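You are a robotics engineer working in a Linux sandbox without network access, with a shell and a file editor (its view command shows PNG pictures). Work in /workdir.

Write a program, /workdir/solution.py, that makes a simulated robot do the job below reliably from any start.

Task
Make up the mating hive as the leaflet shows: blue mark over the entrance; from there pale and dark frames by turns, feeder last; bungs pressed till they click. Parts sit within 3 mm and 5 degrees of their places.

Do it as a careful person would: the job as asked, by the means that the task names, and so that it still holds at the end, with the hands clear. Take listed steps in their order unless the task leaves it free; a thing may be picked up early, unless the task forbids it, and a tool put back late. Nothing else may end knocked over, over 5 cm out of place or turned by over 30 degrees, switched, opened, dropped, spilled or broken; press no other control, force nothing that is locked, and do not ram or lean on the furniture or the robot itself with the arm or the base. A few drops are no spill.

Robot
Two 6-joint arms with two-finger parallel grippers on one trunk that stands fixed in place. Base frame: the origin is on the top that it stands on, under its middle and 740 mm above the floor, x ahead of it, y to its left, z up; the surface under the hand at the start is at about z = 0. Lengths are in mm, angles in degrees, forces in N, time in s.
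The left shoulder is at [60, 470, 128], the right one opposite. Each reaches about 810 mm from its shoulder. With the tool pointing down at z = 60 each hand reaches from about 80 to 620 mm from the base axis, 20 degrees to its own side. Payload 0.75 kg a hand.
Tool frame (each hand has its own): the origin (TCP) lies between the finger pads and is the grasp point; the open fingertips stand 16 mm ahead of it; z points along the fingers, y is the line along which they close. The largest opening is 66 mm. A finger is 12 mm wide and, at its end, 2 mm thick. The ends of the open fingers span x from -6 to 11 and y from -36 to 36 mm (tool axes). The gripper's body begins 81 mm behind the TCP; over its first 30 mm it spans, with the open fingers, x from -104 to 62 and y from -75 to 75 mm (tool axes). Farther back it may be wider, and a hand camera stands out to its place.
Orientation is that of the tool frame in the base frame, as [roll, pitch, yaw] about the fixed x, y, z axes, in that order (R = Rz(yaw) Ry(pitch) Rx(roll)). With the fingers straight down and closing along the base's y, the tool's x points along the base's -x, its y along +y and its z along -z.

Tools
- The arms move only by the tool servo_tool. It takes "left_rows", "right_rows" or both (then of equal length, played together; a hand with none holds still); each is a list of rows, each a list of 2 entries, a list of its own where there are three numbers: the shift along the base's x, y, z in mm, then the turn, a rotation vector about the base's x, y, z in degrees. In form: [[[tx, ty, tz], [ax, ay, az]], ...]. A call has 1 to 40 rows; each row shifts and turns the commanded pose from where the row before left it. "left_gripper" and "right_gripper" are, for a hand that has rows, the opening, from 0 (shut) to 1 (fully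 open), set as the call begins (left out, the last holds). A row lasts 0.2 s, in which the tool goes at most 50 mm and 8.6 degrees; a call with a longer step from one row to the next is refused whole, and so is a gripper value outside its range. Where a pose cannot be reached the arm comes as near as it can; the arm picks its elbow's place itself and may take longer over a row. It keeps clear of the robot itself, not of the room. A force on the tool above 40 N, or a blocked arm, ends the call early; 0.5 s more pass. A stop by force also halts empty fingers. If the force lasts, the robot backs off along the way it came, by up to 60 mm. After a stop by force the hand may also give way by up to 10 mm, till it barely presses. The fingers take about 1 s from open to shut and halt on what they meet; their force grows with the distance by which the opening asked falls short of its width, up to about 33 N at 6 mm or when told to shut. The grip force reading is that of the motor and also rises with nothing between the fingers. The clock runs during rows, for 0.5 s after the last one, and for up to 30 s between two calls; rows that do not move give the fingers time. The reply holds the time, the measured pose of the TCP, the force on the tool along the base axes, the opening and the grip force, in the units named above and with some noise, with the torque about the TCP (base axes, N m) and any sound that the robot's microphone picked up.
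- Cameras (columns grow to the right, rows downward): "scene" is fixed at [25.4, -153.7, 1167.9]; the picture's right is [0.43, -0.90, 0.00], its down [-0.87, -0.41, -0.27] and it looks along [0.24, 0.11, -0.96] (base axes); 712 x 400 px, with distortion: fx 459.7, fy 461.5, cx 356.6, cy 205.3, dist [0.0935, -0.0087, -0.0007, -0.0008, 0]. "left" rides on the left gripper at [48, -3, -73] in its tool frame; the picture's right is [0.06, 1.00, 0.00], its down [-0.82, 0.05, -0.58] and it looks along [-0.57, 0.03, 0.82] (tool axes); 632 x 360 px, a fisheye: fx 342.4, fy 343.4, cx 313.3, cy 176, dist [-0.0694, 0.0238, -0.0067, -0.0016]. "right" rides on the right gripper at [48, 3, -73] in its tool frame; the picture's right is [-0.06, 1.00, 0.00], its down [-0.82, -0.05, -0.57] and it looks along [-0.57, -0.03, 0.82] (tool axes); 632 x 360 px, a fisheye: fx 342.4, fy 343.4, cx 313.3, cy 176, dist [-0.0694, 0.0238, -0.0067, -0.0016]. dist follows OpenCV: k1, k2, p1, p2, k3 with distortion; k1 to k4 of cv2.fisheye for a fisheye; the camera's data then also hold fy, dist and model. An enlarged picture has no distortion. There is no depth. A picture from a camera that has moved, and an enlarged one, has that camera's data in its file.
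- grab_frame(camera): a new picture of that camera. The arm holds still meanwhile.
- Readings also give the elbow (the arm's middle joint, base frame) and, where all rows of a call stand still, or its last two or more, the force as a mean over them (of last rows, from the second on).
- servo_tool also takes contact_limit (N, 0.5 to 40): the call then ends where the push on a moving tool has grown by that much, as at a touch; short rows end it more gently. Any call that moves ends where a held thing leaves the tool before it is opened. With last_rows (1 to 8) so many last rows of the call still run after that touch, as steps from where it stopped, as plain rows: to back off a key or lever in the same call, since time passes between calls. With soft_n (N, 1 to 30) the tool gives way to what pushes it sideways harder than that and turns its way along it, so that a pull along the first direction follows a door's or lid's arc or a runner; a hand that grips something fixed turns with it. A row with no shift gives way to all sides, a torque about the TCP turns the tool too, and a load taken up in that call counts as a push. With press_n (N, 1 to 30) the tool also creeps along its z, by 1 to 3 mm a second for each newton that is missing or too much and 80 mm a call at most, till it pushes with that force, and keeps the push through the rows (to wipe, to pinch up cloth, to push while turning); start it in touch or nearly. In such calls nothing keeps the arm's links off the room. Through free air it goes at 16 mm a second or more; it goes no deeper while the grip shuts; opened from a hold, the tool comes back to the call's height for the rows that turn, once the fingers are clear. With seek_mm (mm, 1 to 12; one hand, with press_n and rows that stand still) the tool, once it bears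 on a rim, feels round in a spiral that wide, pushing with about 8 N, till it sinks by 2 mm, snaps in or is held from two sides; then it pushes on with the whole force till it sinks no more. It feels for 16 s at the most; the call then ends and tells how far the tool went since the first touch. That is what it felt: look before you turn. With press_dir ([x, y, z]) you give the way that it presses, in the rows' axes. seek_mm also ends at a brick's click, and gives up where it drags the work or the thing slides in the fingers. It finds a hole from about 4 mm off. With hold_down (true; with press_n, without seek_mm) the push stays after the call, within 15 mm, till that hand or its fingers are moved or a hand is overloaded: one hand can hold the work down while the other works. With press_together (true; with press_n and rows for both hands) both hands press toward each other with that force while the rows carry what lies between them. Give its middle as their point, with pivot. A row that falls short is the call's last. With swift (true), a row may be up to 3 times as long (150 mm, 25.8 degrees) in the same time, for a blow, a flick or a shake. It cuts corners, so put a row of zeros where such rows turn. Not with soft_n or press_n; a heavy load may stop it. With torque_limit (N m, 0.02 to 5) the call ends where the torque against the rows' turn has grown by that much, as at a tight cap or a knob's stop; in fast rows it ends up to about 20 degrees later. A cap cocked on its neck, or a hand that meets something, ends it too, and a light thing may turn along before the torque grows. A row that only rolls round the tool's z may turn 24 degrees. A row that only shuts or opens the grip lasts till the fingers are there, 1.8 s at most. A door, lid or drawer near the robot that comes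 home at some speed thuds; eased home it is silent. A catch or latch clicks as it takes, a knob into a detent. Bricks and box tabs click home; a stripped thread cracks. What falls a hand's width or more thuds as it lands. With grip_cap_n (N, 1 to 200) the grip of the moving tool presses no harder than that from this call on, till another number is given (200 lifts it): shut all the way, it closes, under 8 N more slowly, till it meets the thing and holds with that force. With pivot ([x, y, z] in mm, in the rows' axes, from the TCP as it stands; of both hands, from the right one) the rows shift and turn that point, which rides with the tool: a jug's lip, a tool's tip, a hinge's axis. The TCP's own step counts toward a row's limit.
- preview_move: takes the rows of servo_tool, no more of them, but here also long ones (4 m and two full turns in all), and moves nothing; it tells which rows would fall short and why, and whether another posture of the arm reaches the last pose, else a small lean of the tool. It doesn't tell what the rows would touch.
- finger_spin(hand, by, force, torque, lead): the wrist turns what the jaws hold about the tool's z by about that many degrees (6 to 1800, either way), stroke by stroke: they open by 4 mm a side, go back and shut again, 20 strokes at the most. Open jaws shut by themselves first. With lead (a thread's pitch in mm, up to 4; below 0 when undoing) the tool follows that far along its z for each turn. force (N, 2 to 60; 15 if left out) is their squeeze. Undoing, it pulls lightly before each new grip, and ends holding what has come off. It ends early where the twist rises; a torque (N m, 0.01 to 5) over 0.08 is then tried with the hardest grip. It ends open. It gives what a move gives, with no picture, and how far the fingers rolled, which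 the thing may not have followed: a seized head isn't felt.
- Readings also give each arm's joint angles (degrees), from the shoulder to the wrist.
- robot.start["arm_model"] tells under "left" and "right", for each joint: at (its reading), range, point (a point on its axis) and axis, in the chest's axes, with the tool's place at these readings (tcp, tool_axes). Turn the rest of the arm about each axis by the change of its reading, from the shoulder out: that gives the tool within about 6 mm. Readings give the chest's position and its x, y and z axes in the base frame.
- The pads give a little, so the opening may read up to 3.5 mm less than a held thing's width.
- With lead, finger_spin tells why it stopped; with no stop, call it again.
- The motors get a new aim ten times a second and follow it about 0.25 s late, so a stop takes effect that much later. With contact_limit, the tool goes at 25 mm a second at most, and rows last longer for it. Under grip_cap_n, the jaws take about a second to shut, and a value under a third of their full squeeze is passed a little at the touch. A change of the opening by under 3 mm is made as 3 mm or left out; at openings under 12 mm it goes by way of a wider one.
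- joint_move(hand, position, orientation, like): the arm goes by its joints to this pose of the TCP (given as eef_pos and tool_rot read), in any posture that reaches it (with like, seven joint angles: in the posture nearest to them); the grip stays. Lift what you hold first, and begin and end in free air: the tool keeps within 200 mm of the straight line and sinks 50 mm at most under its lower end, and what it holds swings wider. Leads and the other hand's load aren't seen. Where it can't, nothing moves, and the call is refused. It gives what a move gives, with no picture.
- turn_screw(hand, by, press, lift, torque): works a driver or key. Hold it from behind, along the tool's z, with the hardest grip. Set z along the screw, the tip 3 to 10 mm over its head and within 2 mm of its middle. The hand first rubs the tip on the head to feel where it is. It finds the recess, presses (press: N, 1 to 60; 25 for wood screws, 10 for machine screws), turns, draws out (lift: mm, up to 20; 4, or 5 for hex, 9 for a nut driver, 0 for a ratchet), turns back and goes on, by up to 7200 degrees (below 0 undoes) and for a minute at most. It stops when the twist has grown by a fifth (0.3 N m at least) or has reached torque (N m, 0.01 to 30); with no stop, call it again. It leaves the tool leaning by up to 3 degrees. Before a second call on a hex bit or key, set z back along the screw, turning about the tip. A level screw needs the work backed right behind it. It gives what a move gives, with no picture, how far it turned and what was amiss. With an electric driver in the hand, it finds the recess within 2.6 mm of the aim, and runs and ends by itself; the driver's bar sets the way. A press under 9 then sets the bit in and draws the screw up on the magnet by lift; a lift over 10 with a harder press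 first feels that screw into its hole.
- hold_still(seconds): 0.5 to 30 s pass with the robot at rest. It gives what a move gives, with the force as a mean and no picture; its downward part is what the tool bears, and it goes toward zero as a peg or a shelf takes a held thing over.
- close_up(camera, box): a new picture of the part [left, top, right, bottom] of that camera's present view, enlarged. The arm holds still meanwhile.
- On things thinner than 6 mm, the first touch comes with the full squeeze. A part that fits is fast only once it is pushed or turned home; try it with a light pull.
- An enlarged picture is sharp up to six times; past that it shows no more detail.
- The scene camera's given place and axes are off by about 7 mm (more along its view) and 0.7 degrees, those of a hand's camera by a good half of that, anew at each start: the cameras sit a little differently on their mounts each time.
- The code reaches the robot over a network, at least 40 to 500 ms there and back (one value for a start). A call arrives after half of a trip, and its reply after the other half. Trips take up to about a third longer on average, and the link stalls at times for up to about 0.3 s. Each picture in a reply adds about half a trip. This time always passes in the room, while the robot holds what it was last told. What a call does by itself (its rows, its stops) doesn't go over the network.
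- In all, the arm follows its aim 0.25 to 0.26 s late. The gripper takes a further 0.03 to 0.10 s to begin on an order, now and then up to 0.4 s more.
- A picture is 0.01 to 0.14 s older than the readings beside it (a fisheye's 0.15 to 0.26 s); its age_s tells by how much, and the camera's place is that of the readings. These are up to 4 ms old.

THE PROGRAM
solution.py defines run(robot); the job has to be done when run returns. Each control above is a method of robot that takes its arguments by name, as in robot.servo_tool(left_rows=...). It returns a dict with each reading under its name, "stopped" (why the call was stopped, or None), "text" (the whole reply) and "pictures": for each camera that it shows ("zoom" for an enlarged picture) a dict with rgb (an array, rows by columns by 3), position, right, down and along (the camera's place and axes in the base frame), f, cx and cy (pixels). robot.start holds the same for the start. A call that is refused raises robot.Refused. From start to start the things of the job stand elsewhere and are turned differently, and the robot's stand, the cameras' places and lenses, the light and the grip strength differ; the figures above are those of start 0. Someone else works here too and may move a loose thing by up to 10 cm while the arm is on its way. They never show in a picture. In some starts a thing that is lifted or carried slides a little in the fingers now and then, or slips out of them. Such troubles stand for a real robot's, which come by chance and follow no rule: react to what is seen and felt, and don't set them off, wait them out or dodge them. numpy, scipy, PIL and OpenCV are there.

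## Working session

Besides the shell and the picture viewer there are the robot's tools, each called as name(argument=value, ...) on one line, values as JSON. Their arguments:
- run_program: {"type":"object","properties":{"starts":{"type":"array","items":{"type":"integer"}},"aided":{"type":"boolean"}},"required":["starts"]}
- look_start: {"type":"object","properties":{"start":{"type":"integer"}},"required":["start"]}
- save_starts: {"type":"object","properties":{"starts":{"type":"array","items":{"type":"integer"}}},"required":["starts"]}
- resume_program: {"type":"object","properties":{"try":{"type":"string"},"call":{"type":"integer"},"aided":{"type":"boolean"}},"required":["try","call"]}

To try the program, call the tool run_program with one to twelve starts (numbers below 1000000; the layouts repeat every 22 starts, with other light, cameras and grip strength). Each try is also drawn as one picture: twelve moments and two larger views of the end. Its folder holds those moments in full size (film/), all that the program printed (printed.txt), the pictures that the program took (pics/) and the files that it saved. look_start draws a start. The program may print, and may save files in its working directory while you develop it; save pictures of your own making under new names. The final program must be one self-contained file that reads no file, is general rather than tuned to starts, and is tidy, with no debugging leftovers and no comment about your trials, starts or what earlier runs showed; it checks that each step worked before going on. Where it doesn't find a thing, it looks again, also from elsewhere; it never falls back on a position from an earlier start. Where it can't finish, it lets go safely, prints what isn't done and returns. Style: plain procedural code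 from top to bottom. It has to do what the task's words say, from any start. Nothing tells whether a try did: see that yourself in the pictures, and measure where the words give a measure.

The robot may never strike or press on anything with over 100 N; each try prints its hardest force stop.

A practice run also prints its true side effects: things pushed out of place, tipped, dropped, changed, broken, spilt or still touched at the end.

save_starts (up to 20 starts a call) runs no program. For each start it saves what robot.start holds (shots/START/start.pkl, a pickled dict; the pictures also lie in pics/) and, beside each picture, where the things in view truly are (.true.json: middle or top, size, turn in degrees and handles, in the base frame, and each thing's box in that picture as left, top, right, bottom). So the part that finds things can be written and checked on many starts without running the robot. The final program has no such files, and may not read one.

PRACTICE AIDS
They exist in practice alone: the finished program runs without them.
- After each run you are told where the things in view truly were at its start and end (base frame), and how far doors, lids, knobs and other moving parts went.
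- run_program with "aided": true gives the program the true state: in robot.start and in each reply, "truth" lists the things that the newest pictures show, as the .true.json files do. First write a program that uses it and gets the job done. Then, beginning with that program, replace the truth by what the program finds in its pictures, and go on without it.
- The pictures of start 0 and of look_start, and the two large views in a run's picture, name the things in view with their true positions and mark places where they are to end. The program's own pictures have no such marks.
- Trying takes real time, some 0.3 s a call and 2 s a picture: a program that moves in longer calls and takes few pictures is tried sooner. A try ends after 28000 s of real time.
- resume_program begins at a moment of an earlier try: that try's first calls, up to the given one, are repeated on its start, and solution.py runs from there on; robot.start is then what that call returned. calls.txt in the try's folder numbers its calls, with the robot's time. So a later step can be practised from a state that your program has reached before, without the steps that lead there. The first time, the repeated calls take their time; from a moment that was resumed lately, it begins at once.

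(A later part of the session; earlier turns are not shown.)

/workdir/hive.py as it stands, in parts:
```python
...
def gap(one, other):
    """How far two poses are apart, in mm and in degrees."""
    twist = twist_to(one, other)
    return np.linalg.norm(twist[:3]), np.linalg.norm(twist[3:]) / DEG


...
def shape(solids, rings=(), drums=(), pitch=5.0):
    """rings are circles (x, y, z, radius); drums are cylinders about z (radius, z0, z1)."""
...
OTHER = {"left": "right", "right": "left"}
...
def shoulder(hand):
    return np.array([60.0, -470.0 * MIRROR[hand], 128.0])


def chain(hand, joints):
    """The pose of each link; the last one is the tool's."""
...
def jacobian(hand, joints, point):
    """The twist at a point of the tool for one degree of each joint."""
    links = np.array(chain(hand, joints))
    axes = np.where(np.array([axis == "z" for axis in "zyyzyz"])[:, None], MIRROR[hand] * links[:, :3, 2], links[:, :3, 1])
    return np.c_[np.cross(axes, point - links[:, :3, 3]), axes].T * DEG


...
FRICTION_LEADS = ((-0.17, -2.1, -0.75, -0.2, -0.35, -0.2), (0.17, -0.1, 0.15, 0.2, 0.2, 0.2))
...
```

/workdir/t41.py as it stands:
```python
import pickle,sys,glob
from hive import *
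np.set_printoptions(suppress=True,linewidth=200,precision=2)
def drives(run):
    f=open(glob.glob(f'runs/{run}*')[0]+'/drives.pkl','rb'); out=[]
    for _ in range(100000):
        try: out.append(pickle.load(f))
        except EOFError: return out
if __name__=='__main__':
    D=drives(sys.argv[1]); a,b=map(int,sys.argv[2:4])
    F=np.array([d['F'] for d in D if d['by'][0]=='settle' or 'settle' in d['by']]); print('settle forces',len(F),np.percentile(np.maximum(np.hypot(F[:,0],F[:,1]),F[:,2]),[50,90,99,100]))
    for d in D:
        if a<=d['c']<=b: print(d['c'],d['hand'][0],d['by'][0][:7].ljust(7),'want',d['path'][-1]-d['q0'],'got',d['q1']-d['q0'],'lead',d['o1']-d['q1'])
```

```bash
cd /workdir; cat > t43.py <<'E'
from t41 import *
D=drives(sys.argv[1])
def reach(h,q):
    L=chain(h,q); return np.hypot(*(L[4][:2,3]-shoulder(h)[:2]))/500
def ev(g,cross,big,model,learn_all,stuckgain=.8):
    E=[];C=[]
    lead={h:np.array(FRICTION_LEADS) for h in OTHER}
    for x in D:
        h=x['hand']; p=x['path']; side=(p[-1]-p[-2]>0).astype(int); s=2*side-1; got=x['q1']-x['q0']; obs=x['o1']-x['q1']; moving=np.ptp(p,axis=0)>.04
        off=np.zeros((2,6)); r=reach(h,p[-1])
        if model: off[0,1]=-model[0]*(r-.8); off[1,1]=-model[1]*(r-.8)
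        pred=(lead[h]+off)[side,range(6)]; e=obs-pred; moved=moving&(got*s>.1)
        e=np.where(moved,e,np.where(moving&(e*s>0),e,0))
        long=gap(chain(h,p[0])[-1],chain(h,p[-1])[-1])[0]>20
        if not long and x['c']>90:
            E.append(np.where(moved,e,np.nan)); C.append((jacobian(h,p[-1],chain(h,p[-1])[-1][:3,3])@e)[:3])
        if x['free'] or learn_all:
            ch=np.where(moved,g*e+(0.9-g)*(e-np.clip(e,-big,big)),stuckgain*e)
            lead[h][side,range(6)]+=ch; lead[h][1-side,range(6)]+=ch*(cross[0] if long else cross[1])
    return np.sqrt(np.nanmean(np.square(E),0)),np.sqrt(np.mean(np.square(C),0))
for a in [(.8,(.7,0),9,0,0),(.4,(.7,0),9,0,0),(.4,(.7,0),.5,0,0),(.4,(.7,.7),9,0,0),(.4,(1,1),9,0,0),(.4,(0,0),9,0,0),(.2,(.7,.7),9,0,0),(.2,(.7,.7),9,(3,.7),0),(.4,(.5,.5),9,(3,.7),0),(.3,(.5,.5),9,(3,.7),1),(.15,(.5,.5),9,(3,.7),1),(.3,(.5,.5),9,(4,.7),1),(.3,(.0,.0),9,(3,.7),1),(.3,(1,1),9,(3,.7),1)]:
    print(a,*ev(*a))
X=[];Y=[]
for x in D:
    p=x['path']; s=np.sign(p[-1,1]-p[-2,1])
    if (x['q1']-x['q0'])[1]*s>.1: X.append((s,x['hand']=='left',reach(x['hand'],p[-1]),x['held'] is not None,abs((x['q1']-x['q0'])[1])>2)); Y.append((x['o1']-x['q1'])[1])
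X=np.array(X,float);Y=np.array(Y)
for s in (-1,1):
    m=X[:,0]==s; A=np.c_[np.ones(m.sum()),X[m,1:]]; c=np.linalg.lstsq(A,Y[m],rcond=None)[0]; print(s,c,(Y[m]-A@c).std())
E
python3 t43.py 025
```

```text
(0.8, (0.7, 0), 9, 0, 0) [0.14 0.23 0.33 0.22 0.28 0.26] [0.7  0.91 2.33]
(0.4, (0.7, 0), 9, 0, 0) [0.14 0.28 0.3  0.25 0.26 0.26] [0.66 0.81 2.41]
(0.4, (0.7, 0), 0.5, 0, 0) [0.14 0.26 0.31 0.25 0.26 0.26] [0.69 0.82 2.4 ]
(0.4, (0.7, 0.7), 9, 0, 0) [0.14 0.26 0.31 0.24 0.27 0.25] [0.69 0.81 2.44]
(0.4, (1, 1), 9, 0, 0) [0.14 0.3  0.34 0.22 0.3  0.24] [0.72 0.8  2.86]
(0.4, (0, 0), 9, 0, 0) [0.14 0.31 0.32 0.27 0.27 0.26] [0.72 0.85 2.71]
(0.2, (0.7, 0.7), 9, 0, 0) [0.14 0.27 0.3  0.25 0.27 0.27] [0.72 0.78 2.42]
(0.2, (0.7, 0.7), 9, (3, 0.7), 0) [0.14 0.25 0.3  0.25 0.27 0.27] [0.71 0.76 1.72]
(0.4, (0.5, 0.5), 9, (3, 0.7), 0) [0.14 0.23 0.31 0.25 0.27 0.25] [0.68 0.8  1.68]
(0.3, (0.5, 0.5), 9, (3, 0.7), 1) [0.14 0.24 0.29 0.25 0.25 0.25] [0.7  0.77 1.7 ]
(0.15, (0.5, 0.5), 9, (3, 0.7), 1) [0.14 0.26 0.3  0.27 0.26 0.27] [0.74 0.81 1.83]
(0.3, (0.5, 0.5), 9, (4, 0.7), 1) [0.14 0.29 0.29 0.25 0.25 0.25] [0.7  0.77 1.88]
(0.3, (0.0, 0.0), 9, (3, 0.7), 1) [0.14 0.25 0.3  0.27 0.26 0.25] [0.72 0.81 1.78]
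(0.3, (1, 1), 9, (3, 0.7), 1) [0.14 0.25 0.31 0.24 0.27 0.24] [0.73 0.77 1.75]
-1 [-0.37  0.27 -2.41 -0.14  0.07] 0.2521519655236948
1 [ 0.62  0.12 -0.96 -0.11 -0.02] 0.23121075573846078
```

```bash
cd /workdir; R=runs/025_start12; python3 - <<'E'
import cv2,numpy as np
R='runs/025_start12/'
rows=[]
for n in (171,172):
    a=cv2.imread(f'{R}ov{n}_0.jpg'); b=cv2.imread(f'{R}ov{n}_1.jpg'); a=cv2.resize(a,None,fx=1.5,fy=1.5); a=np.pad(a,((0,b.shape[0]-a.shape[0]),(0,0),(0,0)))
    rows.append(np.hstack([a,b]))
cv2.imwrite('v/a.png',np.vstack(rows))
E
python3 t41.py 025 2628 2648; sed -n 2640,2649p $R/calls.txt
```

```text
settle forces 90 [ 4.78 11.3  13.46 14.92]
2628 r advance want [ 29.5   -0.49 -32.04   1.04  -8.31 -53.25] got [ 29.58  -0.68 -32.26   1.06  -8.3  -53.35] lead [-0.05 -2.07 -0.36  0.07 -0.83 -0.1 ]
2629 r advance want [ 11.21  24.75 -19.29   0.3   16.28  -8.46] got [ 11.24  25.35 -19.38   0.33  16.28  -8.4 ] lead [-0.08 -0.56 -0.31  0.04 -0.42 -0.17]
2630 r advance want [-0.08 -0.9   2.41 -0.06 -1.94  0.5 ] got [-0.1  -0.27  3.06 -0.24 -2.32  0.41] lead [-0.33 -3.07  0.11 -0.02 -0.45  0.34]
2633 r line_up want [-0.13 -1.13  0.21  0.77 -0.04  0.24] got [-0.06 -1.24  0.73  0.43 -0.05  0.53] lead [-0.4  -2.84 -0.29  0.39 -0.44  0.04]
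2634 r line_up want [-0.07  0.11 -0.53  0.35  0.01 -0.29] got [-0.1   0.4  -0.71  0.41  0.39 -0.19] lead [-0.36 -0.73 -0.14  0.26 -0.81 -0.26]
2635 r line_up want [ 0.03 -0.29  0.18 -0.06 -0.38 -0.1 ] got [-0.2  -0.07 -0.12 -0.13 -0.54 -0.51] lead [-0.13 -3.08  0.12  0.01 -0.37  0.17]
2636 r line_up want [ 0.23 -0.22  0.3   0.06  0.16  0.41] got [ 0.26 -0.07  0.08  0.    0.29  0.28] lead [-0.1  -3.19  0.28  0.33 -0.55  0.23]
2637 r put     want [-0.04 -0.29  1.45  0.03 -1.17  0.44] got [ 0.07 -0.3   1.33 -0.01 -0.89  0.21] lead [-0.21 -3.15  0.35  0.38 -0.68  0.43]
2638 r put     want [-0.14 -0.04  1.2   0.02 -1.28  0.49] got [-0.34 -0.44  1.78  0.45 -1.49  0.18] lead [-0.17 -2.76 -0.34 -0.06 -0.19  0.51]
2639 r put     want [ 0.22  0.45  0.33 -0.47 -0.7   0.61] got [ 0.24  0.32  0.84 -0.51 -0.59  0.62] lead [-0.11 -0.54 -0.28  0.03 -0.52  0.19]
2640 r put     want [-0.01  0.21  0.35 -0.   -1.02  0.26] got [-0.01  0.18  0.21 -0.01 -0.58  0.09] lead [-0.11 -0.64  0.38  0.04 -0.84  0.37]
2641 r put     want [ 0.01 -0.03  1.24 -0.04 -1.42  0.47] got [ 0.05 -0.05  1.06 -0.23 -1.04  0.21] lead [-0.15 -0.61  0.42  0.18 -0.78  0.46]
2645 r put     want [ 1.94 -0.81 -8.83 -0.15  9.65 -0.76] got [ 1.74 -1.51 -7.68 -0.09  8.61 -0.66] lead [ 0.1   0.03 -1.33 -0.07  0.52 -0.01]
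2648 l run     want [-37.25 -18.37  19.08 -10.8    5.    35.97] got [-37.45 -19.02  18.64 -10.7    5.49  35.58] lead [ 0.19 -1.01 -0.15 -0.21  0.17  0.37]
2640 1356.5 s servo_tool
2641 1357.9 s servo_tool
2642 1359.3 s servo_tool
2643 1360.3 s servo_tool
2644 1361.3 s servo_tool
2645 1362.2 s servo_tool
2646 1364.6 s servo_tool
2647 1364.8 s grab_frame
2648 1365.0 s close_up
2649 1370.8 s servo_tool
```

```bash
cd /workdir && ls && wc -l src/*
```

```text
__pycache__
build.py
cams006.pkl
colours.pkl
dev.py
devhook.py
devworld.py
e1.py
e2.py
e3.py
e4.py
e5.py
e6.py
e7.py
e8.py
ed.py
err9.pkl
fake.py
geo.py
geo1.pkl
hive.py
mock.py
mont.py
pics
refit.py
rep.py
runs
shots
solution.py
src
src_ctx4
src_ctx5
start0
t1.py
t10.py
t11.py
t12.py
t13.py
t14.py
t15.py
t16.py
t17.py
t18.py
t19.py
t2.py
t20.py
t21.py
t22.py
t23.py
t24.py
t25.py
t26.py
t27.py
t28.py
t29.py
t3.py
t30.py
t31.py
t32.py
t32b.py
t33.py
t34.py
t35.py
t36.py
t37.py
t38.py
t39.py
t4.py
t40.py
t41.py
t42.py
t43.py
t5.py
t6.py
t7.py
t8.py
t9.py
tab.py
truth.py
undef.py
v
x1.py
x2.py
x3.py
x4.py
x5.py
x6.py
x7.py
x8.py
   83 src/a_poses.py
   82 src/b_shapes.py
   99 src/c_arms.py
  296 src/d_vision.py
  104 src/e_parts.py
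  121 src/f_motion.py
  223 src/g_plan.py
  127 src/h_look.py
  322 src/i_survey.py
  138 src/j_work.py
  159 src/k_job.py
 1754 total
```

```bash
cd /workdir && cat src/a_poses* src/b_shapes* src/c_arms*
```

```text
from contextlib import suppress
from functools import cache
from itertools import product
from types import SimpleNamespace

import cv2
import numpy as np
from scipy.linalg import block_diag, eigvalsh
from scipy.optimize import linprog
from scipy.sparse.csgraph import dijkstra
from scipy.spatial import KDTree
from scipy.spatial.transform import Rotation

DEG = np.pi / 180


# ---------------------------------------------------------------------------
# Poses: 4 x 4 matrices in mm. A twist is a shift and a turn (radians) about a pose's own origin.
# ---------------------------------------------------------------------------

def pose(place=(0, 0, 0), turn=None):
    out = np.eye(4)
    out[:3, 3] = place
    if turn is not None:
        out[:3, :3] = turn
    return out


def spin(axis, degrees):
    """The turn about a base axis by one angle, or by each of many."""
    i, j = {"x": (1, 2), "y": (2, 0), "z": (0, 1)}[axis]
    out = np.zeros(np.shape(degrees) + (3, 3))
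    out[..., 3 - i - j, 3 - i - j] = 1
    out[..., i, i] = out[..., j, j] = np.cos(degrees * DEG)
    out[..., j, i] = np.sin(degrees * DEG)
    out[..., i, j] = -out[..., j, i]
    return out


def inverse(at):
    return pose(-at[:3, :3].T @ at[:3, 3], at[:3, :3].T)


def carry(at, points):
    return np.asarray(points, float) @ at[:3, :3].T + at[:3, 3]


def nudged(at, twist):
    return pose(at[:3, 3] + twist[:3], Rotation.from_rotvec(twist[3:]).as_matrix() @ at[:3, :3])


def many_nudged(at, twists):
    out = np.tile(np.eye(4), (len(twists), 1, 1))
    out[:, :3, :3] = Rotation.from_rotvec(twists[:, 3:]).as_matrix() @ at[:3, :3]
    out[:, :3, 3] = at[:3, 3] + twists[:, :3]
    return out


def shifted(at, by):
    return pose(at[:3, 3] + by, at[:3, :3])


def twist_to(goal, at):
    return np.r_[goal[:3, 3] - at[:3, 3], Rotation.from_matrix(goal[:3, :3] @ at[:3, :3].T).as_rotvec()]


def gap(one, other):
    """How far two poses are apart, in mm and in degrees."""
    twist = twist_to(one, other)
    return np.linalg.norm(twist[:3]), np.linalg.norm(twist[3:]) / DEG


def yaw_of(at):
    return np.arctan2(at[1, 0], at[0, 0]) / DEG


def unit(vectors):
    return vectors / np.maximum(np.linalg.norm(vectors, axis=-1, keepdims=True), 1e-12)


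def spread(shift, turn):
    """Standard deviations of a twist from mm and degrees, each one number or three."""
    return np.r_[np.broadcast_to(shift, 3), np.broadcast_to(turn, 3) * DEG]


# ---------------------------------------------------------------------------
# Shapes: unions of boxes (which may taper upward), with points along their visible edges.
# ---------------------------------------------------------------------------

FACES = [(0, 3, 2, 1), (4, 5, 6, 7), (0, 1, 5, 4), (1, 2, 6, 5), (2, 3, 7, 6), (3, 0, 4, 7)]
EDGES = [(0, 1, 0, 2), (1, 2, 0, 3), (2, 3, 0, 4), (3, 0, 0, 5), (4, 5, 1, 2), (5, 6, 1, 3),
         (6, 7, 1, 4), (7, 4, 1, 5), (0, 4, 2, 5), (1, 5, 2, 3), (2, 6, 3, 4), (3, 7, 4, 5)]


def box(x0, x1, y0, y1, z0, z1, taper=(0, 0, 0, 0)):
    """The eight corners of a box whose top is drawn in by taper at its x0, x1, y0 and y1 sides."""
    a, b, c, d = np.broadcast_to(taper, 4)
    return np.array([(x0, y0, z0), (x1, y0, z0), (x1, y1, z0), (x0, y1, z0), (x0 + a, y0 + c, z1),
                     (x1 - b, y0 + c, z1), (x1 - b, y1 - d, z1), (x0 + a, y1 - d, z1)], float)


def mirrored(solids, axes):
    for axis in axes:
        flip = np.where(np.arange(3) == "xyz".index(axis), -1, 1)
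        solids = solids + [solid * flip for solid in solids]
    return solids


def planes_of(solids):
    corners = np.array(solids)[:, FACES]
    normals = unit(np.cross(corners[:, :, 2] - corners[:, :, 0], corners[:, :, 3] - corners[:, :, 1]))
    outward = corners.mean(2) - np.array(solids).mean(1)[:, None]
    normals *= np.sign((normals * outward).sum(-1))[..., None]
    return np.concatenate([normals, -(normals * corners.mean(2)).sum(-1, keepdims=True)], -1)


def depth_in(planes, points):
    """How deep each point lies in the union of the solids; negative outside."""
    return -(planes[..., :3] @ points.T + planes[..., 3:]).max(1).min(0)


def shape(solids, rings=(), drums=(), pitch=5.0):
    """rings are circles (x, y, z, radius); drums are cylinders about z (radius, z0, z1)."""
    points, ways = [np.zeros((0, 3))], [np.zeros((0, 3))]
    planes = planes_of(solids) if solids else None
    for index, solid in enumerate(solids):
        for a, b, one, other in EDGES:
            length = np.linalg.norm(solid[b] - solid[a])
            if length < 3.5:
                continue
            count = max(2, int(round(length / pitch)))
            share = (np.arange(count) + 0.5) / count
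            along = solid[a] + share[:, None] * (solid[b] - solid[a])
            first, second = planes[index, one, :3], planes[index, other, :3]
            filled = sum(depth_in(planes, along + 0.3 * side) > 0 for side in (first - second, second - first, first + second))
            real = filled % 2 == 0
            points.append(along[real])
            ways.append(np.tile((solid[b] - solid[a]) / length, (real.sum(), 1)))
    solids, rings = list(solids), list(rings)
    for radius, z0, z1 in drums:
        rings += [(0, 0, z0, radius), (0, 0, z1, radius)]
        slab = box(-0.966 * radius, 0.966 * radius, -0.258 * radius, 0.258 * radius, z0, z1)
        solids += [slab @ spin("z", angle).T for angle in range(0, 180, 30)]
    for x, y, z, radius in rings:
        angle = np.arange(32) * np.pi / 16
        points.append(np.c_[x + radius * np.cos(angle), y + radius * np.sin(angle), np.full(32, z)])
        ways.append(np.c_[-np.sin(angle), np.cos(angle), np.zeros(32)])
    corners = np.concatenate(solids)
    return {"planes": planes_of(solids), "points": np.concatenate(points), "ways": np.concatenate(ways), "drums": drums,
            "corners": corners, "hull": np.concatenate(points + [corners]), "low": corners.min(0), "high": corners.max(0)}


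def apart(ones, others, enough=30.0):
    """The least distance, up to enough, between two lists of shapes with their poses; negative where they overlap."""
    least = enough
    for one, other in product(ones, others):
        for (form, at), (solid, solid_at) in ((one, other), (other, one)):
            into = inverse(solid_at) @ at
            corners = carry(into, form["corners"])
            if (corners.min(0) > solid["high"] + least).any() or (corners.max(0) < solid["low"] - least).any():
                break
            points = carry(into, form["hull"])
            points = points[((points > solid["low"] - max(least, 0)) & (points < solid["high"] + max(least, 0))).all(1)]
            least = min(least, -depth_in(solid["planes"], points).max(initial=-enough))
    return least


# ---------------------------------------------------------------------------
# The arms' kinematics. Joint angles are in degrees, and the left arm mirrors the right one.
# ---------------------------------------------------------------------------

OTHER = {"left": "right", "right": "left"}
MIRROR = {"left": -1, "right": 1}
UPPER_ARM, UPPER_ARM_BEND, FOREARM, WRIST_TO_TCP = np.hypot(60, 300), np.arctan2(60, 300), 300.0, 200.0
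LINKS = ((0, 0, 0), (0, 0, 0), (60, 0, 300), (0, 0, FOREARM), (0, 0, 0), (0, 0, WRIST_TO_TCP))
JOINT_RANGE = np.array([[-175, 175], [-104, 70], [2, 178], [-175, 175], [-105, 126], [-175, 175]], float)


def shoulder(hand):
    return np.array([60.0, -470.0 * MIRROR[hand], 128.0])


def chain(hand, joints):
    """The pose of each link; the last one is the tool's."""
    at, links = pose(shoulder(hand)), []
    for axis, angle, link in zip("zyyzyz", joints, LINKS):
        at = at @ pose(link, spin(axis, angle * (MIRROR[hand] if axis == "z" else 1)))
        links.append(at)
    return links


def jacobian(hand, joints, point):
    """The twist at a point of the tool for one degree of each joint."""
    links = np.array(chain(hand, joints))
    axes = np.where(np.array([axis == "z" for axis in "zyyzyz"])[:, None], MIRROR[hand] * links[:, :3, 2], links[:, :3, 1])
    return np.c_[np.cross(axes, point - links[:, :3, 3]), axes].T * DEG


def joints_for(hand, tools):
    """The joint angles (elbow up) for one or many tool poses, and the spare reach in mm, which is negative out of reach."""
    x, y, z = np.moveaxis(tools[..., :3, 3] - WRIST_TO_TCP * tools[..., :3, 2] - shoulder(hand), -1, 0)
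    heading, far = np.arctan2(y, x), np.sqrt(x * x + y * y + z * z)
    bend = np.arccos(np.clip((far ** 2 - UPPER_ARM ** 2 - FOREARM ** 2) / (2 * UPPER_ARM * FOREARM), -1, 1))
    lean = np.arctan2(np.hypot(x, y), z) - np.arctan2(FOREARM * np.sin(bend), UPPER_ARM + FOREARM * np.cos(bend))
    rest = spin("y", -(lean + bend) / DEG) @ spin("z", -heading / DEG) @ tools[..., :3, :3]
    sign = MIRROR[hand]
    joints = np.stack([sign * heading, lean - UPPER_ARM_BEND, bend + UPPER_ARM_BEND, sign * np.arctan2(rest[..., 1, 2], rest[..., 0, 2]),
                       np.arccos(np.clip(rest[..., 2, 2], -1, 1)), sign * np.arctan2(rest[..., 2, 1], -rest[..., 2, 0])], -1) / DEG
    leeway = np.minimum(joints - JOINT_RANGE[:, 0], JOINT_RANGE[:, 1] - joints).min(-1) - 5
    return joints, np.minimum.reduce([UPPER_ARM + FOREARM - far, 3 * leeway, 3 * (joints[..., 4] - 15), np.hypot(x, y) - 80])


def hand_turn(heading, lean=0.0):
    """The tool pointing down with its camera looking toward the heading, then leaning its fingers that way by lean."""
    return spin("z", heading) @ spin("y", -lean) @ np.diag([-1.0, 1, -1])


# ---------------------------------------------------------------------------
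# Where a hand truly is. The readings are off by errors in the arm's base, its joints and its
# tool; these 18 numbers are learnt from sightings, in which the hand's camera finds its own pose.
# ---------------------------------------------------------------------------

ERROR_DOUBT = np.r_[spread((16, 16, 4), (0.4, 0.4, 1.3)), np.full(6, 3.0), spread(4, 0.5)]


def base_error(arm):
    return nudged(np.eye(4), arm.errors[:6])


def hand_at(arm, joints=None):
    joints = arm.joints if joints is None else joints
    return base_error(arm) @ chain(arm.hand, joints + arm.errors[6:12])[-1] @ nudged(np.eye(4), arm.errors[12:])


def joints_to(arm, hands):
    """The readings at which the hand truly has these poses, and the spare reach."""
    joints, spare = joints_for(arm.hand, inverse(base_error(arm)) @ hands @ inverse(nudged(np.eye(4), arm.errors[12:])))
    return joints - arm.errors[6:12], spare


def error_slopes(arm, joints):
    """The camera's pose at these readings, and its twist for a unit of each error."""
    hand = hand_at(arm, joints)
    camera = hand @ arm.mount
    slopes = np.zeros((6, 18))
    slopes[:, 6:12] = jacobian(arm.hand, joints + arm.errors[6:12], carry(inverse(base_error(arm)), camera[:3, 3]))
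    for first, frame in ((0, np.eye(4)), (12, hand)):
        slopes[:3, first:first + 3] = slopes[3:, first + 3:first + 6] = frame[:3, :3]
        slopes[:3, first + 3:first + 6] = np.cross(frame[:3, :3].T, camera[:3, 3] - frame[:3, 3]).T
    return camera, slopes


def learn_errors(arm):
    """Fits the errors to all sightings; the newest counts most, and one that disagrees with the rest counts little."""
    for _ in range(5):
        normal, pull = np.diag(ERROR_DOUBT ** -2), -arm.errors * ERROR_DOUBT ** -2
        for age, (joints, seen, covariance) in enumerate(reversed(arm.sightings)):
            camera, slopes = error_slopes(arm, joints)
            miss = twist_to(seen, camera)
            weight = np.linalg.inv(covariance + np.diag(spread(0.2, 0.05) ** 2) * (16 if age else 1))
            weight /= 1 + (miss @ weight @ miss / 20 if age else 0)
            normal, pull = normal + slopes.T @ weight @ slopes, pull + slopes.T @ weight @ miss
        arm.errors = arm.errors + np.linalg.solve(normal, pull)
    arm.covariance = np.linalg.inv(normal)
```

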